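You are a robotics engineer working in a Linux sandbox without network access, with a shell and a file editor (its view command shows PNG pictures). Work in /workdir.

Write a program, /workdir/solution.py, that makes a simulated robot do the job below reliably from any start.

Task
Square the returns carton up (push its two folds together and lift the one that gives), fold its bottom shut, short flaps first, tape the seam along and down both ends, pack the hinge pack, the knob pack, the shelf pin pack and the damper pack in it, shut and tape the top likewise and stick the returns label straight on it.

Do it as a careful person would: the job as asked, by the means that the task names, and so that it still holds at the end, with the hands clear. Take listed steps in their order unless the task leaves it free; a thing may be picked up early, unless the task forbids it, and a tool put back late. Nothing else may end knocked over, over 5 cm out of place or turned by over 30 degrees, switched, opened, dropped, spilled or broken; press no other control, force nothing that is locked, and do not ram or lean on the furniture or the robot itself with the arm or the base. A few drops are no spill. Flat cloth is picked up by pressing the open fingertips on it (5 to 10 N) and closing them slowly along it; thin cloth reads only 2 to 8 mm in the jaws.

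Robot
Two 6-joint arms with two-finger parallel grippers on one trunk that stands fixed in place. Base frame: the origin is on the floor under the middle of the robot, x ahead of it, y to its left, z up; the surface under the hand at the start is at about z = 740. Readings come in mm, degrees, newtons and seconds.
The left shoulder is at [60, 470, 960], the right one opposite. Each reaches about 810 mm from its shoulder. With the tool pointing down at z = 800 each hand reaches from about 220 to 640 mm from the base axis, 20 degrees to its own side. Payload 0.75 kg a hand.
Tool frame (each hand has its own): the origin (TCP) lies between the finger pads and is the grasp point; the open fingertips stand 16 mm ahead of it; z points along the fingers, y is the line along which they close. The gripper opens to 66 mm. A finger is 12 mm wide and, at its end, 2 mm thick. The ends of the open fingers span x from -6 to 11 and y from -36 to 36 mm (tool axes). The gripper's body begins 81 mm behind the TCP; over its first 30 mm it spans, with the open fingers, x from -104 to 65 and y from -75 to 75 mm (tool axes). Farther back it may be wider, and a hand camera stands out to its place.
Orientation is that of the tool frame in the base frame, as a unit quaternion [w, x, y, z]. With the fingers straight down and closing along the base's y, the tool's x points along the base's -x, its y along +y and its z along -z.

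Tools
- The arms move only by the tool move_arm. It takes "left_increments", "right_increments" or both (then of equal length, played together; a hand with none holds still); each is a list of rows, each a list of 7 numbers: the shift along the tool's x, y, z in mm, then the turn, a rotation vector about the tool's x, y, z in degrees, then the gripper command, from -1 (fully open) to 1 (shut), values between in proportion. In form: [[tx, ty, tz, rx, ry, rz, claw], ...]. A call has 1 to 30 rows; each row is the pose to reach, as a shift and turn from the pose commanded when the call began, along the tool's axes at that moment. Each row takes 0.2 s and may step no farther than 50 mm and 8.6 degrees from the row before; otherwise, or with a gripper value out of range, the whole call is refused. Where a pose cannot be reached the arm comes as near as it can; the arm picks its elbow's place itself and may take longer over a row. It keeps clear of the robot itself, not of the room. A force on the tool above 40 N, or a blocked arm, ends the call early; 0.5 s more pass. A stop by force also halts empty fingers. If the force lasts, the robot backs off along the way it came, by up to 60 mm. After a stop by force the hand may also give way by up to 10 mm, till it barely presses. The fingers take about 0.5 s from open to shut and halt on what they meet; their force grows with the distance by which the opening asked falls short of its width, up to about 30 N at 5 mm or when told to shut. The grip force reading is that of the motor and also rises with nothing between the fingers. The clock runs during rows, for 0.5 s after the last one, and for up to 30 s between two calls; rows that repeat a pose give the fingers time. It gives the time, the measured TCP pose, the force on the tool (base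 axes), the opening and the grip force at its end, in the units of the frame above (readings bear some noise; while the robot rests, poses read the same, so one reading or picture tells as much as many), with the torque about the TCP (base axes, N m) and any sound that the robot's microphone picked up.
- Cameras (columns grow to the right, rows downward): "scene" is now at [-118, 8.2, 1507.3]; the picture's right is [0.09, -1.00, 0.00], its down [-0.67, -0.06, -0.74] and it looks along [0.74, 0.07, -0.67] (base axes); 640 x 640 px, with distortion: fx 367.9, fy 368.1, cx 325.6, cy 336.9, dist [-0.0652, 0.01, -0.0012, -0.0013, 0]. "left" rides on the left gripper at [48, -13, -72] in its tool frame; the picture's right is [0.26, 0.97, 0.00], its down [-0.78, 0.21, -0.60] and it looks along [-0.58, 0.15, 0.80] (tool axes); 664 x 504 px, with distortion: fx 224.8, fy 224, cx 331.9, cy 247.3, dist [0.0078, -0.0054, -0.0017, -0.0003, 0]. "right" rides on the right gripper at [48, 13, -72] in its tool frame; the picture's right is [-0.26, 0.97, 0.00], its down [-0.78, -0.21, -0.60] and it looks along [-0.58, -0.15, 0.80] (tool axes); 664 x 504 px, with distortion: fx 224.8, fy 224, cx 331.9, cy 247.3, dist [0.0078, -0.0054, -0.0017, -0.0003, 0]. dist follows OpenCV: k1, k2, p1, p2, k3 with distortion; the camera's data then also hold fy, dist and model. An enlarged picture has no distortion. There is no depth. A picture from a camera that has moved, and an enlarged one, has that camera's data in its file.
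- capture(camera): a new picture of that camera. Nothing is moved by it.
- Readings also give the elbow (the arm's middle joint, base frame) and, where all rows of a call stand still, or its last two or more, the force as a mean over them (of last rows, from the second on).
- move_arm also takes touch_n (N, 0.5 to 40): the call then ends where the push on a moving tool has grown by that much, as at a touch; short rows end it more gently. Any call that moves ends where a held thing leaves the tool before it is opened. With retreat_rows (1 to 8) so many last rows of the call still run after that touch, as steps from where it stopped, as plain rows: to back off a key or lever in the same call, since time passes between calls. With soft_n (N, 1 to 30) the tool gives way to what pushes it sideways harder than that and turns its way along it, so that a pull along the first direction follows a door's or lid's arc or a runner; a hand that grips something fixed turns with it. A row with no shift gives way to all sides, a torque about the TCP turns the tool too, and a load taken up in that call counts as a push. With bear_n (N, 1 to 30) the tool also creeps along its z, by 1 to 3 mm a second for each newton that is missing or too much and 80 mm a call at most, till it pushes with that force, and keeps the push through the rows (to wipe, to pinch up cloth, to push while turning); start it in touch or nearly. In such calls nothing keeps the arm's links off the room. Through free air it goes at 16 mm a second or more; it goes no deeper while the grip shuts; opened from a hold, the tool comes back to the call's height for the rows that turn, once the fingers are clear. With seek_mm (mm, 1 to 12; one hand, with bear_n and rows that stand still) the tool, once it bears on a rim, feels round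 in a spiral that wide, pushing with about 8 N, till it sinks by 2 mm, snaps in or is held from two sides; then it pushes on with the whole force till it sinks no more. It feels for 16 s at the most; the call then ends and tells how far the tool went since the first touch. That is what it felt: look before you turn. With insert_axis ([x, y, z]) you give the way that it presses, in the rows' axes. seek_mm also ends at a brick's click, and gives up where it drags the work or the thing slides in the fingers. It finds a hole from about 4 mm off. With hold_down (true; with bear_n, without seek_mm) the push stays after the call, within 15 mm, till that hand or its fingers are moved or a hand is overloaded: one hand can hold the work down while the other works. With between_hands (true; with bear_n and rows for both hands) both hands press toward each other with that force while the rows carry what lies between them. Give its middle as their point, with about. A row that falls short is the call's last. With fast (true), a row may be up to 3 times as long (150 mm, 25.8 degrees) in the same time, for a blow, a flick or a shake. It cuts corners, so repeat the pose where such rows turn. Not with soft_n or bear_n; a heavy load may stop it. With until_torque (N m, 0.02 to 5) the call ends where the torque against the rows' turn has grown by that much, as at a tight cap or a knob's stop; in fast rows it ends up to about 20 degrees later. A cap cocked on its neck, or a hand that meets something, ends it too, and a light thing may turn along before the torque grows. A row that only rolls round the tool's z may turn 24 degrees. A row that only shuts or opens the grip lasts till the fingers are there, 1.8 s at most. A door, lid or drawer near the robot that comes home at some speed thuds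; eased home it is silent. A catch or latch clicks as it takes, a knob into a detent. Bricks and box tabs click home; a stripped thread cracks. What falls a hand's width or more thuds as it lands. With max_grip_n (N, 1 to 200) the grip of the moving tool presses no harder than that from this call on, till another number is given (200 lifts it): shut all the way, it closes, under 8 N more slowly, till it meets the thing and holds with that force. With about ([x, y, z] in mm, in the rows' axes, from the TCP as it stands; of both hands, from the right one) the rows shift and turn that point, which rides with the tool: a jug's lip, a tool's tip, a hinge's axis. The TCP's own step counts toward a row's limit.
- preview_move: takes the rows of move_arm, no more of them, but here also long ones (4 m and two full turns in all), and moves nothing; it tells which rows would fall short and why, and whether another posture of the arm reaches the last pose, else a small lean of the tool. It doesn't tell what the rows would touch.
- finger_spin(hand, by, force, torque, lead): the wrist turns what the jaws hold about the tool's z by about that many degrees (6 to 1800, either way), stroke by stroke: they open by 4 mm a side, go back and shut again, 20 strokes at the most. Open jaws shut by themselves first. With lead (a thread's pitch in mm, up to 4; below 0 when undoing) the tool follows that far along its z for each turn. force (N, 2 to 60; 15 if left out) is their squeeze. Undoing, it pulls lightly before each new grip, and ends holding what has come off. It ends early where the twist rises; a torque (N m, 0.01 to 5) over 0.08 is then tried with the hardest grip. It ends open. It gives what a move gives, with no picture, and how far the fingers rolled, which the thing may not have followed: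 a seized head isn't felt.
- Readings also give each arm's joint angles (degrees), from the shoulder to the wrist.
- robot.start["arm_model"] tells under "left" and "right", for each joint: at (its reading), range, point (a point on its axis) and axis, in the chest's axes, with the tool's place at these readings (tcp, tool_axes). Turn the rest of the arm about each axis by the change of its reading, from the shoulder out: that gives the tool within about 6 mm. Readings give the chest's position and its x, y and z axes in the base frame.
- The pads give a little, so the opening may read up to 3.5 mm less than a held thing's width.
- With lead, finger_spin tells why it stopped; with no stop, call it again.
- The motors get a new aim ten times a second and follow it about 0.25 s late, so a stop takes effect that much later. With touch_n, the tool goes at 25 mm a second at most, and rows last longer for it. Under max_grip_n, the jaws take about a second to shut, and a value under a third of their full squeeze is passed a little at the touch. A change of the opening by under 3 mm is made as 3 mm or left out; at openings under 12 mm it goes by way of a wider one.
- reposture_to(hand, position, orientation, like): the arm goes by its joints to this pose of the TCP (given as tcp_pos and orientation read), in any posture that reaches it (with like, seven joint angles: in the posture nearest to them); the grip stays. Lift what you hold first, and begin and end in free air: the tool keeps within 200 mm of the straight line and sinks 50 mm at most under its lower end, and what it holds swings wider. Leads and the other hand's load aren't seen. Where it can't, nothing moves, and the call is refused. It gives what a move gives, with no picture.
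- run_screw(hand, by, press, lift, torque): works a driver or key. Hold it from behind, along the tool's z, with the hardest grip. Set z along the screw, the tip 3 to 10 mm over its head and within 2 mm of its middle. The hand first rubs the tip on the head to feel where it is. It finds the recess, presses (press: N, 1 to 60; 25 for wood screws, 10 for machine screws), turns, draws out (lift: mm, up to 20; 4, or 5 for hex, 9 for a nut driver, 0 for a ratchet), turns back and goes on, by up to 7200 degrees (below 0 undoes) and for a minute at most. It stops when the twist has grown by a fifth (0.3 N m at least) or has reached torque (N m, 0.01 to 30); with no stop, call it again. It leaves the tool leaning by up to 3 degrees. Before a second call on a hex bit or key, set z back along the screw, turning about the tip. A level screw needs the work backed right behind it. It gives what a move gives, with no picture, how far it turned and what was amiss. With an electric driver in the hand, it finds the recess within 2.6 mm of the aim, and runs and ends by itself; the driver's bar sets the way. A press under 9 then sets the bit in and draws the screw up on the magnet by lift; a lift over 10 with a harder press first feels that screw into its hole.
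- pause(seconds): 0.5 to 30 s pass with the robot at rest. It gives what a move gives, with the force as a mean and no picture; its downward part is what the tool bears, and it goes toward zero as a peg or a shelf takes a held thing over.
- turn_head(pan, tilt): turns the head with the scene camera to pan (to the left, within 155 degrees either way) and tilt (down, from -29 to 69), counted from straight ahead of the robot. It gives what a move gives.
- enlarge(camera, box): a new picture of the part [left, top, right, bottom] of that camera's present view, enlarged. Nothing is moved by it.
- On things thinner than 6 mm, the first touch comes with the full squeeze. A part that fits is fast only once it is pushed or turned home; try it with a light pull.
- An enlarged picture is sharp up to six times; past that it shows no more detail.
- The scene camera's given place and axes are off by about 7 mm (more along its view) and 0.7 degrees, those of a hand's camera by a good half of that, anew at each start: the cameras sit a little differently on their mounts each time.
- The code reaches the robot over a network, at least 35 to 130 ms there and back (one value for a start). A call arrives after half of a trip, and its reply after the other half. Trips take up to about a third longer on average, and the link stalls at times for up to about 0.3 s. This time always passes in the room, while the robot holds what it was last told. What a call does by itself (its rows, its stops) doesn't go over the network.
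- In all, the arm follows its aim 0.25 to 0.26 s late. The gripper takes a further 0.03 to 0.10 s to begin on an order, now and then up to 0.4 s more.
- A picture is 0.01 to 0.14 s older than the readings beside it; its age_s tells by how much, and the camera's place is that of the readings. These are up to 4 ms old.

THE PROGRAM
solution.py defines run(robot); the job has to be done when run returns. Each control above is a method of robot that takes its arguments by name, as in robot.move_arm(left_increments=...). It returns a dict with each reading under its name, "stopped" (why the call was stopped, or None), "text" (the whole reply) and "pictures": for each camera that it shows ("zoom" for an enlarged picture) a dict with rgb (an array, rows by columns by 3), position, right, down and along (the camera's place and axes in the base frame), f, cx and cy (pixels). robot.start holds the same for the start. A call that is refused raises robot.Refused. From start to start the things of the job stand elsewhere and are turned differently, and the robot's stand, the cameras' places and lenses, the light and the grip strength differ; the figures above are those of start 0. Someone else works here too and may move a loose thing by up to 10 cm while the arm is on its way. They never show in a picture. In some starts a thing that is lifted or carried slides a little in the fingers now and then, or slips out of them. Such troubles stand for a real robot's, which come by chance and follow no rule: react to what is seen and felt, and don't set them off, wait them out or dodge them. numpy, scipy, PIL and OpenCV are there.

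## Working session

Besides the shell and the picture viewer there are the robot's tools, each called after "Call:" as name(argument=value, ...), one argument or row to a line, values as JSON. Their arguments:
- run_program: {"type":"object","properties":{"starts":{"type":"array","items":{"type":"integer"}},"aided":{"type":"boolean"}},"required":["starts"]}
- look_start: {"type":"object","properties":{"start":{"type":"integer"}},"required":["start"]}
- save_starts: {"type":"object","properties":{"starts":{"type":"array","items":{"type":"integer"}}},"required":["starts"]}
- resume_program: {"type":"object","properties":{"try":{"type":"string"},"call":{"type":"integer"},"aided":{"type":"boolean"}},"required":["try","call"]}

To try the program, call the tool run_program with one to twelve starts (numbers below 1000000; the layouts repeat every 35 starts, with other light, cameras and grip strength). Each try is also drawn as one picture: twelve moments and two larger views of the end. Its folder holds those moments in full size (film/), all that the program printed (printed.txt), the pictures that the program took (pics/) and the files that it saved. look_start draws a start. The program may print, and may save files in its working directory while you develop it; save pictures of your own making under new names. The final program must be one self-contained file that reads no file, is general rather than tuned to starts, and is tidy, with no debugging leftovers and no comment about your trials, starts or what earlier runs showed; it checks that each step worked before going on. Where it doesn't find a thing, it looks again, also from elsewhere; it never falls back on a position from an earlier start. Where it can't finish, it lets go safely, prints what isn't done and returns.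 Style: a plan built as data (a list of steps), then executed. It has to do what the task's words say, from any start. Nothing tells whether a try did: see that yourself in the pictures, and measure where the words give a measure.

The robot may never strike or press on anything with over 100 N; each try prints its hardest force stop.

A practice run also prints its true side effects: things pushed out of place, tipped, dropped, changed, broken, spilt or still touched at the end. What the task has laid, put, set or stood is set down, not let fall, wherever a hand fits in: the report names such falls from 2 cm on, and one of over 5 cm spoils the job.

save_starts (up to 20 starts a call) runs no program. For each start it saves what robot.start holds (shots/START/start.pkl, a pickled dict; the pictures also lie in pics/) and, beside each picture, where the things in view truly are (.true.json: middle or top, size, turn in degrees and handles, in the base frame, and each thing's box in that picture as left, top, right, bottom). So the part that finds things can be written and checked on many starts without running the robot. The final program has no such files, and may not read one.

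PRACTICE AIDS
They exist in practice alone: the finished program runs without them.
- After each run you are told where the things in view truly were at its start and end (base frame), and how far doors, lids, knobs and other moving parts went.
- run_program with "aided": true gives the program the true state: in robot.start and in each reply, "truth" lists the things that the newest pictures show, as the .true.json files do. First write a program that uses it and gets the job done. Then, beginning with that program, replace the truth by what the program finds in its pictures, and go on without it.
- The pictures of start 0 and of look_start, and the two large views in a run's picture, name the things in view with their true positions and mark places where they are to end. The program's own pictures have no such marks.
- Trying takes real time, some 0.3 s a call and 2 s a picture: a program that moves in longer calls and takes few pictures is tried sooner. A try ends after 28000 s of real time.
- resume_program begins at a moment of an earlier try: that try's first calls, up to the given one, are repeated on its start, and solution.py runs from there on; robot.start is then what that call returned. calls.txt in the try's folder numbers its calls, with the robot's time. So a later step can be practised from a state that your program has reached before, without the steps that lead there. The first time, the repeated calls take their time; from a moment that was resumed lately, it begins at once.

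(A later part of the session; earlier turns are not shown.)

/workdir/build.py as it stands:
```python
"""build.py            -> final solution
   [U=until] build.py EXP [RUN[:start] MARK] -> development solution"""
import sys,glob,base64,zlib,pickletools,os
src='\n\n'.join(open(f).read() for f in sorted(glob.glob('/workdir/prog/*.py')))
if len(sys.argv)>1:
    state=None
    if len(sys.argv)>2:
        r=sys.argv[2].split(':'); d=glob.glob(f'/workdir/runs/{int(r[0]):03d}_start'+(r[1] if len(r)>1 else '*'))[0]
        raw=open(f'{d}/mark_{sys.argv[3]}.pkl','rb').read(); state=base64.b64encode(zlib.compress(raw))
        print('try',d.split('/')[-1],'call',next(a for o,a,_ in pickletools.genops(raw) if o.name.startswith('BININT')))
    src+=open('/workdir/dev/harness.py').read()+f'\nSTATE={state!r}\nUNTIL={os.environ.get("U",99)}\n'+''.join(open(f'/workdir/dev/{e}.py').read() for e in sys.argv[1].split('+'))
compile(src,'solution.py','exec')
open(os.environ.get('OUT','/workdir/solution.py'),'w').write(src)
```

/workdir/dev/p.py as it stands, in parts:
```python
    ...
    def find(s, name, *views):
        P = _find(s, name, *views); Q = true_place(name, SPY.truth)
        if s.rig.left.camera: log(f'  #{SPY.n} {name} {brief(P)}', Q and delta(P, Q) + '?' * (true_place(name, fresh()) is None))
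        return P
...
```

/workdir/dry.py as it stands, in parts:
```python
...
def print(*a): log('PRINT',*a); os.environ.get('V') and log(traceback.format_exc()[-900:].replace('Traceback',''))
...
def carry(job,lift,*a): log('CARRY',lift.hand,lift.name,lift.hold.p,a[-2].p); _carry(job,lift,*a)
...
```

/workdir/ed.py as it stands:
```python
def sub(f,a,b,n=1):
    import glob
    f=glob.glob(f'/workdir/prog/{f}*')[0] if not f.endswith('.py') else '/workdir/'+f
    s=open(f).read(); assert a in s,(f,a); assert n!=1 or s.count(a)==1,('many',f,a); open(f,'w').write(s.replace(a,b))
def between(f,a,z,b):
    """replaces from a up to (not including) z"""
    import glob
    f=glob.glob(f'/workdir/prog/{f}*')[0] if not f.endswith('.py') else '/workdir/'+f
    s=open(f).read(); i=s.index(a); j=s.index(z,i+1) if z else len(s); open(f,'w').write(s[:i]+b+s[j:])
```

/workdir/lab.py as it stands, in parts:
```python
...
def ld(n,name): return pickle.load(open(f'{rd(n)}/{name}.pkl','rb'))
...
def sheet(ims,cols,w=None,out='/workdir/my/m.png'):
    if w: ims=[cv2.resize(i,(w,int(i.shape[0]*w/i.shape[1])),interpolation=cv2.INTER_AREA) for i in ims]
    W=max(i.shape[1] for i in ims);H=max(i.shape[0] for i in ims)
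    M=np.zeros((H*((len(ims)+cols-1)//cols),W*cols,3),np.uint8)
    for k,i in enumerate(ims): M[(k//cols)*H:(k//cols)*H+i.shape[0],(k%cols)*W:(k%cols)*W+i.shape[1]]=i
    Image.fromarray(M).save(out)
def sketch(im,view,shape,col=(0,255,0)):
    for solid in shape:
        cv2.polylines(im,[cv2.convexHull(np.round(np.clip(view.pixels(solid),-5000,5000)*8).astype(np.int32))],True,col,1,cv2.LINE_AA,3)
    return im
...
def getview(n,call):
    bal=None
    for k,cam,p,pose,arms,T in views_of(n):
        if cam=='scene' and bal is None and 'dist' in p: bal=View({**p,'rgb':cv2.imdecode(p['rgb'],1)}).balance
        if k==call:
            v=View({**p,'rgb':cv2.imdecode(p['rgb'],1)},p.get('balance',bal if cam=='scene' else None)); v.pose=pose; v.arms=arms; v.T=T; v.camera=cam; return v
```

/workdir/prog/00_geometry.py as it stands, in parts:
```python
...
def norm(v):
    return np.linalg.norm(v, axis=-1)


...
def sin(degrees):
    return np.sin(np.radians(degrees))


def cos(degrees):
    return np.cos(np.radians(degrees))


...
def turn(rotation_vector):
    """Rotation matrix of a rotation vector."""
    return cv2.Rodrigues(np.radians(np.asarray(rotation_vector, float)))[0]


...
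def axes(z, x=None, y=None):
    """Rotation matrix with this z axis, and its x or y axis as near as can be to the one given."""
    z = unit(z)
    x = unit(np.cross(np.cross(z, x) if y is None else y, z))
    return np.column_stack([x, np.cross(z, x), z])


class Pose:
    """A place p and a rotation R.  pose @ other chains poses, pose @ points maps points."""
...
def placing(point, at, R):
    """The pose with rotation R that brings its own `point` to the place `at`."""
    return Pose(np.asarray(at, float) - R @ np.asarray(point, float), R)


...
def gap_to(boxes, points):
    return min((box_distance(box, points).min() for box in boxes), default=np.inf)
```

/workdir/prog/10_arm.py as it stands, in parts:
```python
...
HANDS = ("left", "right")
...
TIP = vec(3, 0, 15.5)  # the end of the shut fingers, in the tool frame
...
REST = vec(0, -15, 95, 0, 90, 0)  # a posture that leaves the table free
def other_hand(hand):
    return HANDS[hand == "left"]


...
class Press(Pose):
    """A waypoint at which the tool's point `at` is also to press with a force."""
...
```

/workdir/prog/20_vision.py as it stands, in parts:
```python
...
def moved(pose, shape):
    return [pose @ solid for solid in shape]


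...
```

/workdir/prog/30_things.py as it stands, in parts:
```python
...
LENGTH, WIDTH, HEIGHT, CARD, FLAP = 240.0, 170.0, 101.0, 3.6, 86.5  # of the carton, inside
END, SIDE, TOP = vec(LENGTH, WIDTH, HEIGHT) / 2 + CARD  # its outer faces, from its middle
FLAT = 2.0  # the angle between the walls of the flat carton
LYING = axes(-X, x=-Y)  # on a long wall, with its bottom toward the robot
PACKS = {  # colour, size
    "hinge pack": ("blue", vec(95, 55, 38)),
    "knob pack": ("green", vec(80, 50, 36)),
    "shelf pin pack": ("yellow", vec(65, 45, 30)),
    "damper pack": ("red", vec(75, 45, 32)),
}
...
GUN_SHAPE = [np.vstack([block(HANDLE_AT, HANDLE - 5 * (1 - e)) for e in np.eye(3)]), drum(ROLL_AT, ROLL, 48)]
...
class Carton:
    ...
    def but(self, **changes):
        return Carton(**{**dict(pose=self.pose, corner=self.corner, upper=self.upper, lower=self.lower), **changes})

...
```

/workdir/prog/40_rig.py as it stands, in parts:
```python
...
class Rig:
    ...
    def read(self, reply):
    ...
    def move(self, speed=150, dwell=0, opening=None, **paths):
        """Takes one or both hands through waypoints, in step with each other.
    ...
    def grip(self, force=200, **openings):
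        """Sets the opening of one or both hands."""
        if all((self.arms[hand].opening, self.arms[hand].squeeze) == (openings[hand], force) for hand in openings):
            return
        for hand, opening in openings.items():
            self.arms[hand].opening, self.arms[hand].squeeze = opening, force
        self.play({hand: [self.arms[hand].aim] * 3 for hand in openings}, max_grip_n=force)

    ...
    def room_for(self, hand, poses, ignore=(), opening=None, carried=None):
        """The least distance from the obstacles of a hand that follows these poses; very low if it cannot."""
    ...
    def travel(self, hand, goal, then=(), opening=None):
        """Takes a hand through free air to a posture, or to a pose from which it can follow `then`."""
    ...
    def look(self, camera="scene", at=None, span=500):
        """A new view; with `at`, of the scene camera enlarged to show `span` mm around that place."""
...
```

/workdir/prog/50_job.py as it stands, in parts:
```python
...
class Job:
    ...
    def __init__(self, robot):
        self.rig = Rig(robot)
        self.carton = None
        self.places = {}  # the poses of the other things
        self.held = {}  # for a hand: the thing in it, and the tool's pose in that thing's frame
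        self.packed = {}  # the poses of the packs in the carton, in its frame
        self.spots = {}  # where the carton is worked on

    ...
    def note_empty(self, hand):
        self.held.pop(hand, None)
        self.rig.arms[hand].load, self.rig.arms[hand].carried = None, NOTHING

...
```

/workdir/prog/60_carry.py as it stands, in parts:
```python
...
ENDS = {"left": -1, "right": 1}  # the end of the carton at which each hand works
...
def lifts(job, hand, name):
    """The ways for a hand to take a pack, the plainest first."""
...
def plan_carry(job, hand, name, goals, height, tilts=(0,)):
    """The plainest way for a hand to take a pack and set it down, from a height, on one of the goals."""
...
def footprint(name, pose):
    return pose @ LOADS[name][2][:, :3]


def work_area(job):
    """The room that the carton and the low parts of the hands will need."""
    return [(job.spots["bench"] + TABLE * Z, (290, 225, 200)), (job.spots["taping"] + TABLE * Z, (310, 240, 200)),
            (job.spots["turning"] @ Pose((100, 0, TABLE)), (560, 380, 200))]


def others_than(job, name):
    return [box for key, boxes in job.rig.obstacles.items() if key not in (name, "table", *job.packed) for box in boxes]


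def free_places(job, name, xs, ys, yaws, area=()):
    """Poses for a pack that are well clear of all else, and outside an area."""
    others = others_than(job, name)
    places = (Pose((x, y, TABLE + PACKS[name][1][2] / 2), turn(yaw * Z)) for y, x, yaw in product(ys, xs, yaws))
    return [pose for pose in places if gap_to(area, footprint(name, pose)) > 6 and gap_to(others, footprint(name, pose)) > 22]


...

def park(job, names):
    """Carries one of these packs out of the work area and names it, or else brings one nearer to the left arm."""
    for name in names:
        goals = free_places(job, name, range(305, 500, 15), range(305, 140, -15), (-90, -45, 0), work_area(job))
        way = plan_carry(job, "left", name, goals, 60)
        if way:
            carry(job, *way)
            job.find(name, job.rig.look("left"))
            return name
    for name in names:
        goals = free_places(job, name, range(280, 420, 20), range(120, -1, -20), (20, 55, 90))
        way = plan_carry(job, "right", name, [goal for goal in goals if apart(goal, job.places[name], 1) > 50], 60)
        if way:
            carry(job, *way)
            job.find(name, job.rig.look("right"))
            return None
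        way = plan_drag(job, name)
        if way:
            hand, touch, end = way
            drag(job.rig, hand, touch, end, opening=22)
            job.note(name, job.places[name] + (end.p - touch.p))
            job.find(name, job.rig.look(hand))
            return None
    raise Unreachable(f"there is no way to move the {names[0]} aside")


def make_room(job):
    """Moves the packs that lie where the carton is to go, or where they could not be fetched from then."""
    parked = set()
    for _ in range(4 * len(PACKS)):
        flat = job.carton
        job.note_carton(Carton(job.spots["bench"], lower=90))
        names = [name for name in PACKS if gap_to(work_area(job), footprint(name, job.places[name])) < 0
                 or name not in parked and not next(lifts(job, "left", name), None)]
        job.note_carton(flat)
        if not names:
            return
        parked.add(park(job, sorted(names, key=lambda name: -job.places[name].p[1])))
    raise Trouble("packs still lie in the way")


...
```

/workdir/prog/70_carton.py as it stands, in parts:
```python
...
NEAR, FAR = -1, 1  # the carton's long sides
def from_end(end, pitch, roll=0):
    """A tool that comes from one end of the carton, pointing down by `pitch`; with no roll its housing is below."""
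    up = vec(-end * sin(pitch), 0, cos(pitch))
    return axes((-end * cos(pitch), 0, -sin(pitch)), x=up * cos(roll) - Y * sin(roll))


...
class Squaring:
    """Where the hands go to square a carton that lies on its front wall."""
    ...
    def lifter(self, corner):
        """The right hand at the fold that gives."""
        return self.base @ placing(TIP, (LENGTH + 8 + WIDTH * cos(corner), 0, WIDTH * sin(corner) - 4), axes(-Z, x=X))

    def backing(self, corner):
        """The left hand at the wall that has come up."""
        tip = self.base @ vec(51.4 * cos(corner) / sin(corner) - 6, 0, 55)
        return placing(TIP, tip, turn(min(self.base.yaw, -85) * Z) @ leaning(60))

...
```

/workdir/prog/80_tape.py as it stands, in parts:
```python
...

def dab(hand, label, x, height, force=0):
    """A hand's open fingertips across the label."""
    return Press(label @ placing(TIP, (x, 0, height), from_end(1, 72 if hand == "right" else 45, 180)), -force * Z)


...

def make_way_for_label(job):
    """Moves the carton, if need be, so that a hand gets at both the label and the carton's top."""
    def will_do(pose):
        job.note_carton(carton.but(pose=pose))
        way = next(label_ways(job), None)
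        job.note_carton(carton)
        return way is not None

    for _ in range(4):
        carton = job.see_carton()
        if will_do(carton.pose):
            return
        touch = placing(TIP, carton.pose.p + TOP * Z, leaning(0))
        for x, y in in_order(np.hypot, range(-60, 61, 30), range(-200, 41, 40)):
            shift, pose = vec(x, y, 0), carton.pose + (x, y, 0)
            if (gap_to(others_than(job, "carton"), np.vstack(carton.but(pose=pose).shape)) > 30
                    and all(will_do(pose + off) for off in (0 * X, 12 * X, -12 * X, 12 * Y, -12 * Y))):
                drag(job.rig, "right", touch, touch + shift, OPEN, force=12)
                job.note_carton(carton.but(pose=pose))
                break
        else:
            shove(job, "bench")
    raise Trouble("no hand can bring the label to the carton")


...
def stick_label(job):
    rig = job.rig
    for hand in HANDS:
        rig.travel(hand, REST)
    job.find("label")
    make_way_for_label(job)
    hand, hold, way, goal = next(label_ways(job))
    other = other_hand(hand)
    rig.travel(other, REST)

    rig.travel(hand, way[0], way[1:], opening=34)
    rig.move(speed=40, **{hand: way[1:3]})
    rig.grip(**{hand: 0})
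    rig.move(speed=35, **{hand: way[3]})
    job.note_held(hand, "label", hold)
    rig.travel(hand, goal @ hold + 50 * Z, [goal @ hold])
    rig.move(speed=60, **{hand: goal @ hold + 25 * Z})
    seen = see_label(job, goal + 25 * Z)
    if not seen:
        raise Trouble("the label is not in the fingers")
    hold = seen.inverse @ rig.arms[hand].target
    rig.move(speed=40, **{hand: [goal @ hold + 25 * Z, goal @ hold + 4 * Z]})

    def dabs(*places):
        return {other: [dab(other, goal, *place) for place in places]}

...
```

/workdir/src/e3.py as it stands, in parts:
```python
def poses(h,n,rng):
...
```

```bash
cd /workdir && python3 - <<'E'
from ed import *
between('80','def dab(','def make_way_for_label','''def dabbing(label, pitch):
    """Open fingertips that press a label down at its far end, in its middle and at its near end."""
    def at(x, height, force):
        return Press(label @ placing(TIP, (x, 0, height), from_end(1, pitch, 180)), -force * Z)

    return [at(40, 40, 0), *(at(x, *step) for x in (40, 0, -40) for step in ((15, 0), (2, 0), (0, 12), (2, 0), (15, 0))),
            at(-40, 50, 0)]


def label_ways(job):
    """The ways to bring the label to the carton: hand, hold, its poses at the feeder, goal, the other hand's poses."""
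    rig, source = job.rig, job.places["label"]
    for hand, skew, pitch, side in product(HANDS, (0, 20), (27, 33, 40), (1, -1)):
        end = ENDS[hand]
        hold = placing((3, 0, 9), -48 * X, turn(skew * end * Z) @ axes((cos(pitch), 0, -sin(pitch)), x=side * end * Y))
        way = [source @ (hold + shift) for shift in ((-35, 0, 15), (-20, 0, 0), (0, 0, 0), (-100, 0, 50))]
        for flap in (NEAR, FAR) if rig.room_for(hand, way, ["label"], 34) > 6 else ():
            goal = job.carton.pose @ Pose((0, 44 * flap, TOP), turn((90 + 90 * end) * Z))
            if rig.room_for(hand, [goal @ hold + 50 * Z, goal @ hold, goal @ (hold + (-110, 0, 45))], ["carton"], 0) > 6:
                for dabs in (dabbing(goal, pitch) for pitch in (72, 58, 44, 30)):
                    if rig.room_for(other_hand(hand), dabs, ["carton", *PACKS], 44) > 6:
                        yield hand, hold, way, goal, dabs


''')
sub('80','hand, hold, way, goal = next','hand, hold, way, goal, dabs = next')
sub('80','rig.travel(hand, goal @ hold + 50 * Z, [goal @ hold])','rig.travel(hand, goal @ hold + 50 * Z, [goal @ hold, goal @ (hold + (-110, 0, 45))])')
between('80','    def dabs(*places)','    rig.travel(other, REST)\n    seen','''    rig.travel(other, dabs[0], dabs[1:], opening=44)
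    rig.move(speed=50, **{other: dabs[1:4]})
    rig.grip(**{hand: 10})
    job.note_empty(hand)
    rig.move(speed=30, **{hand: goal @ (hold + (-30, 0, 10))})
    rig.move(**{hand: goal @ (hold + (-110, 0, 45))})
    for part in (dabs[4:9], dabs[9:14], dabs[14:]):
        rig.move(speed=70, dwell=1, **{other: part})
''')
between('60','def park(job','    for name in names:\n        goals = free_places(job, name, range(280','''def park(job, names):
    """Carries one of these packs out of the work area, makes room for it there, or brings it nearer to the left arm."""
    ready = [name for name in names if next(lifts(job, "left", name), None)]
    for name in ready and ready + [name for name in PACKS if name not in (*names, *job.parked, *job.packed)]:
        goals = free_places(job, name, range(295, 520, 15), range(305, 140, -15), (-90, -45, 0), work_area(job))
        way = plan_carry(job, "left", name, goals, 60)
        if way:
            carry(job, *way)
            job.parked.add(name)
            return job.find(name, job.rig.look("left"))
''')
sub('60','            job.find(name, job.rig.look("right"))\n            return None','            return job.find(name, job.rig.look("right"))')
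sub('60','            job.find(name, job.rig.look(hand))\n            return None','            return job.find(name, job.rig.look(hand))')
sub('60','footprint(name, pose)) > 22]','footprint(name, pose)) > 17]')
sub('60','    parked = set()\n','')
sub('60','name not in parked and','name not in job.parked and')
sub('60','parked.add(park(job, sorted(names, key=lambda name: -job.places[name].p[1])))','park(job, sorted(names, key=lambda name: -job.places[name].p[1]))')
sub('50','        self.packed = {}','        self.parked = set()  # the packs that have been put aside\n        self.packed = {}')
E
python3 dry.py 5 15 26 28 17 22; python3 build.py p
```

```text
5 c8d3 END #350 t1084
15 c8d1 16:L strain10.1; END #334 t1033
26 c6d2 END #322 t1002
28 c6d1 END #318 t999
17 c7d1 21:L label-1.0; END #321 t981
22 c7d0 END #324 t1022
```

Call:
run_program(
  starts=[0,4,9,12,23,5],
  aided=true,
)

```text
start 0: the program ran to its end; ended at 416 s after 178 calls; force stops 0; side effects: none; picture: runs/057_start0/film.png
truly, at the start (base frame, mm): returns carton middle [450.0, -65.0, 742.0], turned -90.0 degrees; hinge pack middle [348.0, 120.0, 759.0], turned -171.0 degrees; returns carton inside top [405.0, -65.0, 828.0], turned -90.0 degrees; knob pack middle [331.0, 227.0, 758.0], turned 142.0 degrees; shelf pin pack middle [495.0, 147.0, 755.0], turned -100.0 degrees; damper pack middle [528.0, 309.0, 756.0], turned 36.0 degrees; returns label middle [595.0, 180.0, 815.0], turned -90.0 degrees; returns carton front bottom flap middle [356.0, -65.0, 742.0], turned to 0.0 degrees (shut 90.0, open 0.0); returns carton left bottom flap middle [360.0, -30.0, 749.0], turned to 0.0 degrees (shut 90.0, open 0.0); returns carton back bottom flap middle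 [356.0, -235.0, 752.0], turned to 0.0 degrees (shut 90.0, open 0.0); label feeder middle [621.0, 180.0, 777.0], turned -90.0 degrees; returns carton left wall middle [450.0, -30.0, 749.0], turned to 2.0 degrees (shut 90.0, open 0.0); returns carton back wall middle [450.0, -235.0, 752.0], turned to 178.0 degrees (shut 90.0, open 0.0); returns carton left top flap middle [540.0, -30.0, 749.0], turned to 0.0 degrees (shut 90.0, open 0.0); returns carton front top flap middle [544.0, -65.0, 742.0], turned to 0.0 degrees (shut 90.0, open 0.0); returns carton back top flap middle [544.0, -235.0, 752.0], turned to 0.0 degrees (shut 90.0, open 0.0)
truly, at the end (base frame, mm): returns carton middle [351.0, -208.0, 876.0], turned -34.0 degrees; hinge pack middle [391.0, 305.0, 759.0], turned 90.0 degrees; knob pack middle [331.0, 227.0, 758.0], turned 142.0 degrees; shelf pin pack middle [303.0, 302.0, 755.0], turned 179.0 degrees; damper pack middle [528.0, 309.0, 756.0], turned 36.0 degrees; returns label middle [595.0, 180.0, 815.0], turned -90.0 degrees; returns carton front bottom flap middle [371.0, -180.0, 954.0], turned to 51.8 degrees (shut 90.0, open 0.0); returns carton right bottom flap middle [469.0, -181.0, 924.0], turned to 88.9 degrees (shut 90.0, open 0.0); red tape gun middle [474.0, -526.0, 769.0], turned 10.0 degrees; returns carton right wall middle [504.0, -207.0, 876.0], turned to 87.7 degrees (shut 90.0, open 0.0); returns carton back bottom flap middle [436.0, -96.0, 954.0], turned to 51.7 degrees (shut 90.0, open 0.0); returns carton left bottom flap middle [337.0, -95.0, 924.0], turned to 88.9 degrees (shut 90.0, open 0.0); returns carton front top flap middle [351.0, -208.0, 783.0], turned to 0.2 degrees (shut 90.0, open 0.0); returns carton right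 top flap middle [504.0, -207.0, 787.0], turned to -0.0 degrees (shut 90.0, open 0.0)
truly, parts that move: returns carton front bottom flap turns from 90 (shut) to 0 (open) degrees: 0 at the start, -1.5 to 90 on the way, 51.8 at the end; returns carton left bottom flap turns from 90 (shut) to 0 (open) degrees: 0 at the start, 0 to 103.6 on the way, 88.9 at the end; returns carton back bottom flap turns from 90 (shut) to 0 (open) degrees: 0 at the start, -1.5 to 90 on the way, 51.7 at the end; returns carton left wall turns from 90 (shut) to 0 (open) degrees: 2 at the start, 2 to 118 on the way, 87.7 at the end; returns carton back wall turns from 90 (shut) to 0 (open) degrees: 178 at the start, 62 to 178 on the way, 92.3 at the end; returns carton left top flap turns from 90 (shut) to 0 (open) degrees: 0 at the start, 0 to 0 on the way, -0 at the end; returns carton front top flap turns from 90 (shut) to 0 (open) degrees: 0 at the start, 0 to 1 on the way, 0.2 at the end; returns carton back top flap turns from 90 (shut) to 0 (open) degrees: 0 at the start, 0 to 2.6 on the way, 0.5 at the end
solution.py:1943: RuntimeWarning: invalid value encountered in arccos
  out = Carton(Q, corner, fl, 0 if P.p[2] > 830 else 90); out.tilt = np.degrees(np.arccos(abs(P.R[2, 2]))); out.z = P.p[2]
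tape the bottom: the tape gun has been moved
tape the bottom: the tape gun has been moved
tape the bottom: the tape gun has been moved

start 4: the program ran to its end; ended at 327 s after 174 calls; force stops 0; side effects: none; picture: runs/057_start4/film.png
truly, at the start (base frame, mm): returns carton middle [398.0, -188.0, 742.0], turned -62.0 degrees; hinge pack middle [335.0, 48.0, 759.0], turned -98.0 degrees; returns carton inside top [359.0, -209.0, 828.0], turned -62.0 degrees; knob pack middle [408.0, 293.0, 758.0], turned 26.0 degrees; shelf pin pack middle [337.0, 160.0, 755.0], turned 142.0 degrees; damper pack middle [439.0, 63.0, 756.0], turned 120.0 degrees; returns label middle [584.0, 176.0, 815.0], turned -85.0 degrees; returns carton left wall middle [382.0, -157.0, 749.0], turned to 2.0 degrees (shut 90.0, open 0.0); returns carton left bottom flap middle [302.0, -199.0, 749.0], turned to 0.0 degrees (shut 90.0, open 0.0); returns carton front bottom flap middle [315.0, -232.0, 742.0], turned to 0.0 degrees (shut 90.0, open 0.0); returns carton left top flap middle [462.0, -116.0, 749.0], turned to 0.0 degrees (shut 90.0, open 0.0); returns carton front top flap middle [482.0, -145.0, 742.0], turned to 0.0 degrees (shut 90.0, open 0.0); returns carton back wall middle [477.0, -339.0, 752.0], turned to 178.0 degrees (shut 90.0, open 0.0); returns carton back bottom flap middle [394.0, -382.0, 752.0], turned to 0.0 degrees (shut 90.0, open 0.0); returns carton back top flap middle [560.0, -295.0, 752.0], turned to 0.0 degrees (shut 90.0, open 0.0); label feeder middle [609.0, 178.0, 777.0], turned -85.0 degrees
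truly, at the end (base frame, mm): returns carton middle [364.0, -157.0, 742.0], turned -61.0 degrees; hinge pack middle [506.0, 304.0, 759.0], turned 90.0 degrees; returns carton inside top [325.0, -179.0, 828.0], turned -61.0 degrees; knob pack middle [408.0, 293.0, 758.0], turned 26.0 degrees; shelf pin pack middle [337.0, 160.0, 755.0], turned 142.0 degrees; damper pack middle [297.0, 303.0, 756.0], turned -89.0 degrees; returns label middle [584.0, 176.0, 815.0], turned -85.0 degrees; red tape gun middle [474.0, -576.0, 769.0], turned 10.0 degrees; returns carton back bottom flap middle [365.0, -351.0, 752.0], turned to 0.0 degrees (shut 90.0, open 0.0); returns carton back wall middle [447.0, -305.0, 752.0], turned to 178.0 degrees (shut 90.0, open 0.0)
truly, parts that move: returns carton left wall turns from 90 (shut) to 0 (open) degrees: 2 at the start, 2 to 2 on the way, 2 at the end; returns carton left bottom flap turns from 90 (shut) to 0 (open) degrees: 0 at the start, 0 to 0 on the way, 0 at the end; returns carton front bottom flap turns from 90 (shut) to 0 (open) degrees: 0 at the start, 0 to 0 on the way, 0 at the end; returns carton left top flap turns from 90 (shut) to 0 (open) degrees: 0 at the start, 0 to 0 on the way, 0 at the end; returns carton front top flap turns from 90 (shut) to 0 (open) degrees: 0 at the start, 0 to 0 on the way, 0 at the end; returns carton back wall turns from 90 (shut) to 0 (open) degrees: 178 at the start, 178 to 178 on the way, 178 at the end; returns carton back bottom flap turns from 90 (shut) to 0 (open) degrees: 0 at the start, 0 to 0 on the way, 0 at the end; returns carton back top flap turns from 90 (shut) to 0 (open) degrees: 0 at the start, 0 to 0 on the way, 0 at the end
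draw the flat carton within reach: the flat carton does not come along
draw the flat carton within reach: the flat carton does not come along
draw the flat carton within reach: the flat carton does not come along

start 9: the program ran to its end; ended at 274 s after 162 calls; force stops 0; side effects: none; picture: runs/057_start9/film.png
truly, at the start (base frame, mm): hinge pack middle [273.0, 87.0, 759.0], turned -94.0 degrees; returns carton inside top [385.0, -50.0, 828.0], turned -107.0 degrees; knob pack middle [321.0, 217.0, 758.0], turned 163.0 degrees; shelf pin pack middle [447.0, 145.0, 755.0], turned -165.0 degrees; damper pack middle [484.0, 280.0, 756.0], turned 73.0 degrees; returns label middle [606.0, 58.0, 815.0], turned -73.0 degrees; returns carton back bottom flap middle [288.0, -198.0, 752.0], turned to 0.0 degrees (shut 90.0, open 0.0); returns carton front bottom flap middle [337.0, -36.0, 742.0], turned to 0.0 degrees (shut 90.0, open 0.0); returns carton left bottom flap middle [351.0, -3.0, 749.0], turned to 0.0 degrees (shut 90.0, open 0.0); returns carton back wall middle [378.0, -226.0, 752.0], turned to 178.0 degrees (shut 90.0, open 0.0); returns carton left wall middle [437.0, -29.0, 749.0], turned to 2.0 degrees (shut 90.0, open 0.0); returns carton back top flap middle [468.0, -253.0, 752.0], turned to 0.0 degrees (shut 90.0, open 0.0); returns carton front top flap middle [517.0, -90.0, 742.0], turned to 0.0 degrees (shut 90.0, open 0.0); returns carton left top flap middle [523.0, -56.0, 749.0], turned to 0.0 degrees (shut 90.0, open 0.0); label feeder middle [631.0, 66.0, 777.0], turned -73.0 degrees
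truly, at the end (base frame, mm): returns carton middle [387.0, -150.0, 742.0], turned -92.0 degrees; hinge pack middle [291.0, 306.0, 759.0], turned 180.0 degrees; returns carton inside top [342.0, -148.0, 828.0], turned -92.0 degrees; knob pack middle [321.0, 217.0, 758.0], turned 163.0 degrees; shelf pin pack middle [447.0, 145.0, 755.0], turned -165.0 degrees; damper pack middle [484.0, 280.0, 756.0], turned 73.0 degrees; returns label middle [606.0, 58.0, 815.0], turned -73.0 degrees; red tape gun middle [424.0, -576.0, 769.0], turned 10.0 degrees; returns carton back wall middle [380.0, -320.0, 752.0], turned to 178.0 degrees (shut 90.0, open 0.0); returns carton right bottom flap middle [289.0, -352.0, 745.0], turned to -0.0 degrees (shut 90.0, open 0.0); returns carton back bottom flap middle [287.0, -316.0, 752.0], turned to 0.0 degrees (shut 90.0, open 0.0); returns carton back top flap middle [474.0, -323.0, 752.0], turned to 0.0 degrees (shut 90.0, open 0.0)
truly, parts that move: returns carton back bottom flap turns from 90 (shut) to 0 (open) degrees: 0 at the start, 0 to 0 on the way, 0 at the end; returns carton front bottom flap turns from 90 (shut) to 0 (open) degrees: 0 at the start, 0 to 0 on the way, 0 at the end; returns carton left bottom flap turns from 90 (shut) to 0 (open) degrees: 0 at the start, 0 to 0 on the way, 0 at the end; returns carton back wall turns from 90 (shut) to 0 (open) degrees: 178 at the start, 178 to 178 on the way, 178 at the end; returns carton left wall turns from 90 (shut) to 0 (open) degrees: 2 at the start, 2 to 2 on the way, 2 at the end; returns carton back top flap turns from 90 (shut) to 0 (open) degrees: 0 at the start, 0 to 0 on the way, 0 at the end; returns carton front top flap turns from 90 (shut) to 0 (open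) degrees: 0 at the start, 0 to 0 on the way, 0 at the end; returns carton left top flap turns from 90 (shut) to 0 (open) degrees: 0 at the start, 0 to 0 on the way, 0 at the end
draw the flat carton within reach: the flat carton does not come along
draw the flat carton within reach: the flat carton does not come along
draw the flat carton within reach: the flat carton does not come along

start 12: the program ran to its end; ended at 499 s after 228 calls; force stops 0; side effects: none; picture: runs/057_start12/film.png
truly, at the start (base frame, mm): returns carton middle [400.0, -165.0, 742.0], turned -90.0 degrees; hinge pack middle [295.0, 40.0, 759.0], turned -91.0 degrees; returns carton inside top [355.0, -165.0, 828.0], turned -90.0 degrees; knob pack middle [351.0, 221.0, 758.0], turned 0.0 degrees; shelf pin pack middle [591.0, -42.0, 755.0], turned 61.0 degrees; damper pack middle [476.0, 210.0, 756.0], turned 116.0 degrees; returns label middle [545.0, 80.0, 815.0], turned -90.0 degrees; returns carton left wall middle [400.0, -130.0, 749.0], turned to 2.0 degrees (shut 90.0, open 0.0); returns carton left bottom flap middle [310.0, -130.0, 749.0], turned to 0.0 degrees (shut 90.0, open 0.0); returns carton front bottom flap middle [306.0, -165.0, 742.0], turned to 0.0 degrees (shut 90.0, open 0.0); returns carton left top flap middle [490.0, -130.0, 749.0], turned to 0.0 degrees (shut 90.0, open 0.0); returns carton front top flap middle [494.0, -165.0, 742.0], turned to 0.0 degrees (shut 90.0, open 0.0); returns carton back wall middle [400.0, -335.0, 752.0], turned to 178.0 degrees (shut 90.0, open 0.0); label feeder middle [571.0, 80.0, 777.0], turned -90.0 degrees; returns carton back bottom flap middle [306.0, -335.0, 752.0], turned to 0.0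 degrees (shut 90.0, open 0.0); returns carton back top flap middle [494.0, -335.0, 752.0], turned to 0.0 degrees (shut 90.0, open 0.0)
truly, at the end (base frame, mm): returns carton middle [344.0, -208.0, 876.0], turned -34.0 degrees; hinge pack middle [298.0, 304.0, 759.0], turned -179.0 degrees; knob pack middle [351.0, 221.0, 758.0], turned 0.0 degrees; shelf pin pack middle [403.0, 307.0, 755.0], turned -89.0 degrees; damper pack middle [476.0, 210.0, 756.0], turned 116.0 degrees; returns label middle [545.0, 80.0, 815.0], turned -90.0 degrees; returns carton front bottom flap middle [363.0, -180.0, 954.0], turned to 51.9 degrees (shut 90.0, open 0.0); returns carton right bottom flap middle [461.0, -180.0, 924.0], turned to 88.9 degrees (shut 90.0, open 0.0); returns carton right wall middle [496.0, -205.0, 876.0], turned to 87.7 degrees (shut 90.0, open 0.0); red tape gun middle [424.0, -626.0, 769.0], turned 10.0 degrees; returns carton back bottom flap middle [427.0, -96.0, 954.0], turned to 51.8 degrees (shut 90.0, open 0.0); returns carton left bottom flap middle [328.0, -95.0, 924.0], turned to 88.9 degrees (shut 90.0, open 0.0); returns carton front top flap middle [344.0, -208.0, 783.0], turned to 0.4 degrees (shut 90.0, open 0.0); returns carton right top flap middle [496.0, -206.0, 787.0], turned to 0.0 degrees (shut 90.0, open 0.0)
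truly, parts that move: returns carton left wall turns from 90 (shut) to 0 (open) degrees: 2 at the start, 2 to 120.9 on the way, 87.7 at the end; returns carton left bottom flap turns from 90 (shut) to 0 (open) degrees: 0 at the start, 0 to 104.6 on the way, 88.9 at the end; returns carton front bottom flap turns from 90 (shut) to 0 (open) degrees: 0 at the start, -0.7 to 90.3 on the way, 51.9 at the end; returns carton left top flap turns from 90 (shut) to 0 (open) degrees: 0 at the start, 0 to 0 on the way, -0 at the end; returns carton front top flap turns from 90 (shut) to 0 (open) degrees: 0 at the start, -0.1 to 1.6 on the way, 0.4 at the end; returns carton back wall turns from 90 (shut) to 0 (open) degrees: 178 at the start, 59.1 to 178 on the way, 92.3 at the end; returns carton back bottom flap turns from 90 (shut) to 0 (open) degrees: 0 at the start, -0.3 to 90.3 on the way, 51.8 at the end; returns carton back top flap turns from 90 (shut) to 0 (open) degrees: 0 at the start, 0 to 2 on the way, 0.4 at the end
draw the flat carton within reach: the flat carton does not come along
solution.py:1943: RuntimeWarning: invalid value encountered in arccos
  out = Carton(Q, corner, fl, 0 if P.p[2] > 830 else 90); out.tilt = np.degrees(np.arccos(abs(P.R[2, 2]))); out.z = P.p[2]
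tape the bottom: the tape gun has been moved
tape the bottom: the tape gun has been moved
tape the bottom: the tape gun has been moved

start 23: the program ran to its end; ended at 354 s after 193 calls; force stops 0; side effects: none; picture: runs/057_start23/film.png
truly, at the start (base frame, mm): returns carton middle [443.0, -195.0, 742.0], turned -105.0 degrees; hinge pack middle [326.0, 31.0, 759.0], turned -101.0 degrees; returns carton inside top [400.0, -183.0, 828.0], turned -105.0 degrees; knob pack middle [254.0, 218.0, 758.0], turned 4.0 degrees; shelf pin pack middle [414.0, 26.0, 755.0], turned 99.0 degrees; damper pack middle [342.0, 176.0, 756.0], turned -94.0 degrees; returns label middle [495.0, 80.0, 815.0], turned -90.0 degrees; returns carton front bottom flap middle [352.0, -170.0, 742.0], turned to 0.0 degrees (shut 90.0, open 0.0); returns carton left bottom flap middle [365.0, -137.0, 749.0], turned to 0.0 degrees (shut 90.0, open 0.0); returns carton left wall middle [452.0, -161.0, 749.0], turned to 2.0 degrees (shut 90.0, open 0.0); returns carton back bottom flap middle [307.0, -334.0, 752.0], turned to 0.0 degrees (shut 90.0, open 0.0); returns carton back wall middle [398.0, -359.0, 752.0], turned to 178.0 degrees (shut 90.0, open 0.0); label feeder middle [521.0, 80.0, 777.0], turned -90.0 degrees; returns carton left top flap middle [539.0, -185.0, 749.0], turned to 0.0 degrees (shut 90.0, open 0.0); returns carton front top flap middle [533.0, -219.0, 742.0], turned to 0.0 degrees (shut 90.0, open 0.0); returns carton back top flap middle [488.0, -383.0, 752.0], turned to 0.0 degrees (shut 90.0, open 0.0)
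truly, at the end (base frame, mm): returns carton middle [365.0, -178.0, 742.0], turned -98.0 degrees; hinge pack middle [298.0, 305.0, 759.0], turned 135.0 degrees; returns carton inside top [320.0, -172.0, 828.0], turned -98.0 degrees; knob pack middle [254.0, 218.0, 758.0], turned 4.0 degrees; shelf pin pack middle [405.0, 308.0, 755.0], turned -90.0 degrees; damper pack middle [342.0, 176.0, 756.0], turned -94.0 degrees; returns label middle [495.0, 80.0, 815.0], turned -90.0 degrees; red tape gun middle [374.0, -626.0, 769.0], turned 10.0 degrees; returns carton back wall middle [341.0, -346.0, 752.0], turned to 178.0 degrees (shut 90.0, open 0.0); returns carton back top flap middle [434.0, -359.0, 752.0], turned to 0.0 degrees (shut 90.0, open 0.0); returns carton back bottom flap middle [248.0, -334.0, 752.0], turned to 0.0 degrees (shut 90.0, open 0.0)
truly, parts that move: returns carton front bottom flap turns from 90 (shut) to 0 (open) degrees: 0 at the start, 0 to 0 on the way, 0 at the end; returns carton left bottom flap turns from 90 (shut) to 0 (open) degrees: 0 at the start, 0 to 0 on the way, 0 at the end; returns carton left wall turns from 90 (shut) to 0 (open) degrees: 2 at the start, 2 to 2 on the way, 2 at the end; returns carton back bottom flap turns from 90 (shut) to 0 (open) degrees: 0 at the start, 0 to 0 on the way, 0 at the end; returns carton back wall turns from 90 (shut) to 0 (open) degrees: 178 at the start, 178 to 178 on the way, 178 at the end; returns carton left top flap turns from 90 (shut) to 0 (open) degrees: 0 at the start, 0 to 0 on the way, 0 at the end; returns carton front top flap turns from 90 (shut) to 0 (open) degrees: 0 at the start, 0 to 0 on the way, 0 at the end; returns carton back top flap turns from 90 (shut) to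 0 (open) degrees: 0 at the start, 0 to 0 on the way, 0 at the end
make room for the carton: a move ended early (stopped in row 5 (right hand): the held thing left the tool; the commanded pose is now the measured one)
make room for the carton: the shelf pin pack has been moved
draw the flat carton within reach: the flat carton does not come along
draw the flat carton within reach: the flat carton does not come along
draw the flat carton within reach: the flat carton does not come along

start 5: the program ran to its end; ended at 203 s after 86 calls; force stops 0; side effects: none; picture: runs/057_start5/film.png
truly, at the start (base frame, mm): hinge pack middle [401.0, -61.0, 759.0], turned -106.0 degrees; returns carton inside top [378.0, -280.0, 828.0], turned -61.0 degrees; knob pack middle [385.0, 107.0, 758.0], turned 51.0 degrees; shelf pin pack middle [579.0, -103.0, 755.0], turned -94.0 degrees; damper pack middle [585.0, -16.0, 756.0], turned -90.0 degrees; returns label middle [665.0, -126.0, 815.0], turned -84.0 degrees; returns carton back bottom flap middle [417.0, -453.0, 752.0], turned to 0.0 degrees (shut 90.0, open 0.0); returns carton back wall middle [499.0, -408.0, 752.0], turned to 178.0 degrees (shut 90.0, open 0.0); returns carton front bottom flap middle [335.0, -304.0, 742.0], turned to 0.0 degrees (shut 90.0, open 0.0); returns carton left bottom flap middle [321.0, -271.0, 749.0], turned to 0.0 degrees (shut 90.0, open 0.0); returns carton left wall middle [400.0, -228.0, 749.0], turned to 2.0 degrees (shut 90.0, open 0.0); returns carton back top flap middle [581.0, -362.0, 752.0], turned to 0.0 degrees (shut 90.0, open 0.0); returns carton front top flap middle [499.0, -214.0, 742.0], turned to 0.0 degrees (shut 90.0, open 0.0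); returns carton left top flap middle [479.0, -185.0, 749.0], turned to 0.0 degrees (shut 90.0, open 0.0); red tape gun middle [474.0, -726.0, 769.0], turned 10.0 degrees
truly, at the end (base frame, mm): returns carton middle [417.0, -259.0, 742.0], turned -61.0 degrees; hinge pack middle [380.0, 301.0, 759.0], turned 90.0 degrees; returns carton inside top [378.0, -280.0, 828.0], turned -61.0 degrees; knob pack middle [291.0, 303.0, 758.0], turned -89.0 degrees; shelf pin pack middle [579.0, -103.0, 755.0], turned -94.0 degrees; damper pack middle [399.0, 121.0, 756.0], turned -88.0 degrees; returns label middle [665.0, -126.0, 815.0], turned -84.0 degrees; returns carton back bottom flap middle [417.0, -453.0, 752.0], turned to 0.0 degrees (shut 90.0, open 0.0); returns carton back wall middle [499.0, -408.0, 752.0], turned to 178.0 degrees (shut 90.0, open 0.0); returns carton front bottom flap middle [335.0, -304.0, 742.0], turned to 0.0 degrees (shut 90.0, open 0.0); returns carton left bottom flap middle [321.0, -271.0, 749.0], turned to 0.0 degrees (shut 90.0, open 0.0); returns carton back top flap middle [581.0, -362.0, 752.0], turned to 0.0 degrees (shut 90.0, open 0.0); returns carton left wall middle [400.0, -228.0, 749.0], turned to 2.0 degrees (shut 90.0, open 0.0)
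truly, parts that move: returns carton back bottom flap turns from 90 (shut) to 0 (open) degrees: 0 at the start, 0 to 0 on the way, 0 at the end; returns carton back wall turns from 90 (shut) to 0 (open) degrees: 178 at the start, 178 to 178 on the way, 178 at the end; returns carton front bottom flap turns from 90 (shut) to 0 (open) degrees: 0 at the start, 0 to 0 on the way, 0 at the end; returns carton left bottom flap turns from 90 (shut) to 0 (open) degrees: 0 at the start, 0 to 0 on the way, 0 at the end; returns carton left wall turns from 90 (shut) to 0 (open) degrees: 2 at the start, 2 to 2 on the way, 2 at the end; returns carton back top flap turns from 90 (shut) to 0 (open) degrees: 0 at the start, 0 to 0 on the way, 0 at the end; returns carton front top flap turns from 90 (shut) to 0 (open) degrees: 0 at the start, 0 to 0 on the way, 0 at the end; returns carton left top flap turns from 90 (shut) to 0 (open) degrees: 0 at the start, 0 to 0 on the way, 0 at the end
make room for the carton: a move ended early (right hand out of reach, approached as far as the arm can)
make room for the carton: the right hand feels nothing under it
make room for the carton: the right hand feels nothing under it
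```

```bash
cd /workdir; L(){ cut -c1-170 runs/057_start$1/log.txt; }; L 0 | sed -n '/^-4/,$p'; echo; L 4 | sed -n '/^-2/,$p' | head -8; L 9 | sed -n '/^-2/,$p' | grep carton | head -6; L 12 | sed -n '/^-2/,$p' | grep carton | head -4; L 23 | sed -n '/^-1/,/^-2/p'; L 5 | sed -n '/^-1/,$p'
```

```text
-4 stand it bottom up #85 t188
  #98 carton (386,-30,-87) c81 [2,0,1,1] err(-5.2,-1.0,0.4) c82 [0,0,0,0]
-5 fold the short flaps of the bottom in #98 t216
  #99 carton (386,-30,-87) c82 [2,-0,2,2] err(-4.8,-0.7,-0.3) c82 [0,0,0,0]
  #105 carton (387,-31,-85) c87 [0,32,2,49] err(-4.3,-0.3,-0.3) c86 [0,33,0,34]
  #110 carton (387,-31,-85) c87 [-1,56,1,56] err(-5.5,0.3,-0.5) c87 [-1,55,-1,54]
-6 fold the far long flap of the bottom over them #110 t236
  #123 carton (384,-30,-84) c88 [-1,86,40,86] err(-6.5,0.1,0.4) c88 [-2,89,41,84]
-7 fold the near long flap of the bottom over them #123 t263
  #135 carton (377,-29,-84) c89 [42,86,41,86] err(-5.2,0.0,0.0) c88 [43,89,41,89]
-8 press the bottom shut #135 t293
  #147 carton (374,-29,-84) c89 [52,89,51,89] err(-7.1,0.2,-0.1) c88 [52,89,52,89]
-9 turn the bottom's seam toward the tape gun #147 t330
  #148 carton (377,-29,-85) c89 [52,89,52,89] err(-4.6,-0.3,-0.5) c88 [52,89,52,89]
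  #159 carton (395,-139,-35) c90 [54,89,51,89] err(-7.5,-0.7,-0.4) c88 [52,89,52,89]
-10 tape the bottom #159 t359
  #160 tape gun (610,-541,11) err(-11.8,9.3,0.8)?
  #163 tape gun (391,-454,-177) err(-231.3,96.5,-7.5)
PRINT tape the bottom: the tape gun has been moved
  #167 tape gun (611,-542,11) err(-11.4,8.5,0.6)
  #170 tape gun (498,-388,120) err(-123.8,163.0,-70.4)
PRINT tape the bottom: the tape gun has been moved
  #173 tape gun (610,-542,11) err(-11.7,8.7,0.6)
  #176 tape gun (474,-389,132) err(-147.9,161.7,-58.2)
PRINT tape the bottom: the tape gun has been moved
GAVE UP

-2 draw the flat carton within reach #62 t144
  #63 carton (435,-265,-62) c1 [1,-0,-1,1] err(37.0,-76.9,-0.4) c90 [0,0,0,0]
  #66 feel right -0.2
  #69 carton (407,-240,-62) c1 [1,-0,-1,1] err(-2.3,-1.2,0.5) c2 [0,0,0,0]
  #72 feel right 0.3
  #75 carton (404,-237,-61) c1 [1,-0,-1,1] err(-3.0,-1.0,-0.4) c2 [0,0,0,0]
  #78 feel right 0.1
  #81 carton (402,-236,-61) c1 [1,-0,-1,1] err(-3.4,-1.0,-0.3) c2 [0,0,0,0]
-2 draw the flat carton within reach #50 t119
  #51 carton (404,-145,-107) c2 [0,0,1,-0] err(2.0,-0.9,-0.1) c2 [0,0,0,0]
  #57 carton (384,-232,-95) c3 [1,0,1,-0] err(-0.0,-0.1,-0.6) c2 [0,0,0,0]
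  #63 carton (383,-233,-94) c3 [1,1,1,-0] err(1.1,0.6,0.2) c2 [0,0,0,0]
  #69 carton (384,-234,-93) c3 [1,1,1,0] err(-0.0,0.1,-0.3) c2 [0,0,0,0]
  #75 carton (383,-234,-93) c3 [1,1,1,0] err(0.3,0.5,-0.2) c2 [0,0,0,0]
-2 draw the flat carton within reach #73 t170
  #74 carton (392,-250,-90) c1 [2,-0,-1,-0] err(-8.2,0.1,-0.4) c2 [0,0,0,0]
  #81 carton (389,-240,-90) c1 [2,-0,-1,-0] err(-7.5,0.0,-0.2) c2 [0,0,0,0]
  #88 carton (389,-239,-90) c1 [2,-0,-1,-0] err(-8.1,-0.3,-0.2) c2 [0,0,0,0]
-1 make room for the carton #40 t86
  #42 hinge pack (320,32,79) err(-6.4,1.4,-0.4)
  #50 hinge pack (293,306,135) err(-4.8,1.2,-0.2)
  #52 shelf pin pack (408,27,99) err(-5.8,0.9,-0.1)
#55 move_arm: stopped in row 5 (right hand): the held thing left the tool; the commanded pose is now the measured one
PRINT make room for the carton: a move ended early (stopped in row 5 (right hand): the held thing left the tool; the commanded pose is now the measured one)
  #61 shelf pin pack (444,8,121) err(-6.5,0.7,0.3)
PRINT make room for the carton: the shelf pin pack has been moved
  #66 feel right 1.7
  #69 shelf pin pack (371,94,121) err(-3.5,2.3,-0.5)
  #72 shelf pin pack (368,93,121) err(-6.1,1.5,-0.9)
  #81 shelf pin pack (399,309,90) err(-5.7,1.5,-0.3)
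-2 draw the flat carton within reach #81 t196
-1 make room for the carton #40 t84
  #42 knob pack (389,112,51) err(3.8,4.6,-0.2)
  #50 knob pack (296,306,91) err(4.7,2.9,-0.5)
  #52 hinge pack (402,-60,74) err(1.2,1.2,0.1)
  #61 hinge pack (383,306,90) err(3.1,5.3,-0.4)
  #65 feel right -0.3
#67 move_arm: right hand out of reach, approached as far as the arm can: row 2 (row 2: the arm would meet the other arm; short by 15.0 mm and 1.0 degrees)
#68 REFUSED reposture_to: it found no way there; nothing moved
#69 REFUSED reposture_to: it found no way there; nothing moved
PRINT make room for the carton: a move ended early (right hand out of reach, approached as far as the arm can)
PRINT make room for the carton: the right hand feels nothing under it
PRINT make room for the carton: the right hand feels nothing under it
GAVE UP
```

```bash
cd /workdir && cat > /tmp/t4.py <<'E'
exec(open('/workdir/lab.py').read())
for s in (9,12,23):
    n,job=ld((57,s),'mark_2'); rig=job.rig; print(s,job.spots['turning'].p)
    for d in ((0,0),(-15,0),(15,0),(0,20),(0,-20)):
        self=Squaring(job.carton.but(pose=Pose(job.spots["turning"] @ (X * WIDTH / 2), LYING)+(*d,0))); aside=20*self.along
        W=[('left',[self.stop - aside + 45 * Z, self.stop - aside, self.stop + 2 * aside]),('left',[self.backing(62), self.backing(115)]),('right',[self.lifter(FLAT) + aside, self.lifter(115)])]
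        print(' ',d,round(gap_to(others_than(job, "carton"), np.vstack(self.carton.shape))),*[f"{rig.room_for(h,w,['carton','table'],40):.0f}/{max(norm(P.p-200*P.R[:,2]-rig.arms[h].shoulder) for P in w):.0f}" for h,w in W])
v=getview((57,0),163); n,job=ld((57,0),'mark_10'); im=sketch(v.rgb.copy(),v,moved(job.places['tape gun'],GUN_SHAPE))
sheet([im,getview((57,23),52).rgb],2)
E
python3 /tmp/t4.py
```

```text
9 [ 385. -150.    0.]
  (0, 0) 72 60/558 47/471 33/445
  (-15, 0) 58 71/550 53/461 38/434
  (15, 0) 61 -inf/567 34/481 31/456
  (0, 20) 69 52/542 42/457 50/457
  (0, -20) 52 -inf/575 53/485 14/433
12 [ 385. -150.    0.]
  (0, 0) 49 33/558 33/471 54/445
  (-15, 0) 49 46/550 47/461 63/434
  (15, 0) 49 -inf/567 21/481 47/456
  (0, 20) 29 33/542 34/457 68/457
  (0, -20) 69 -inf/575 33/485 43/433
23 [ 385. -150.    0.]
  (0, 0) 51 3/558 -1/471 43/445
  (-15, 0) 51 7/550 8/461 45/434
  (15, 0) 49 -inf/567 -8/481 41/456
  (0, 20) 31 -5/542 -1/457 59/457
  (0, -20) 71 -inf/575 4/485 30/433
```

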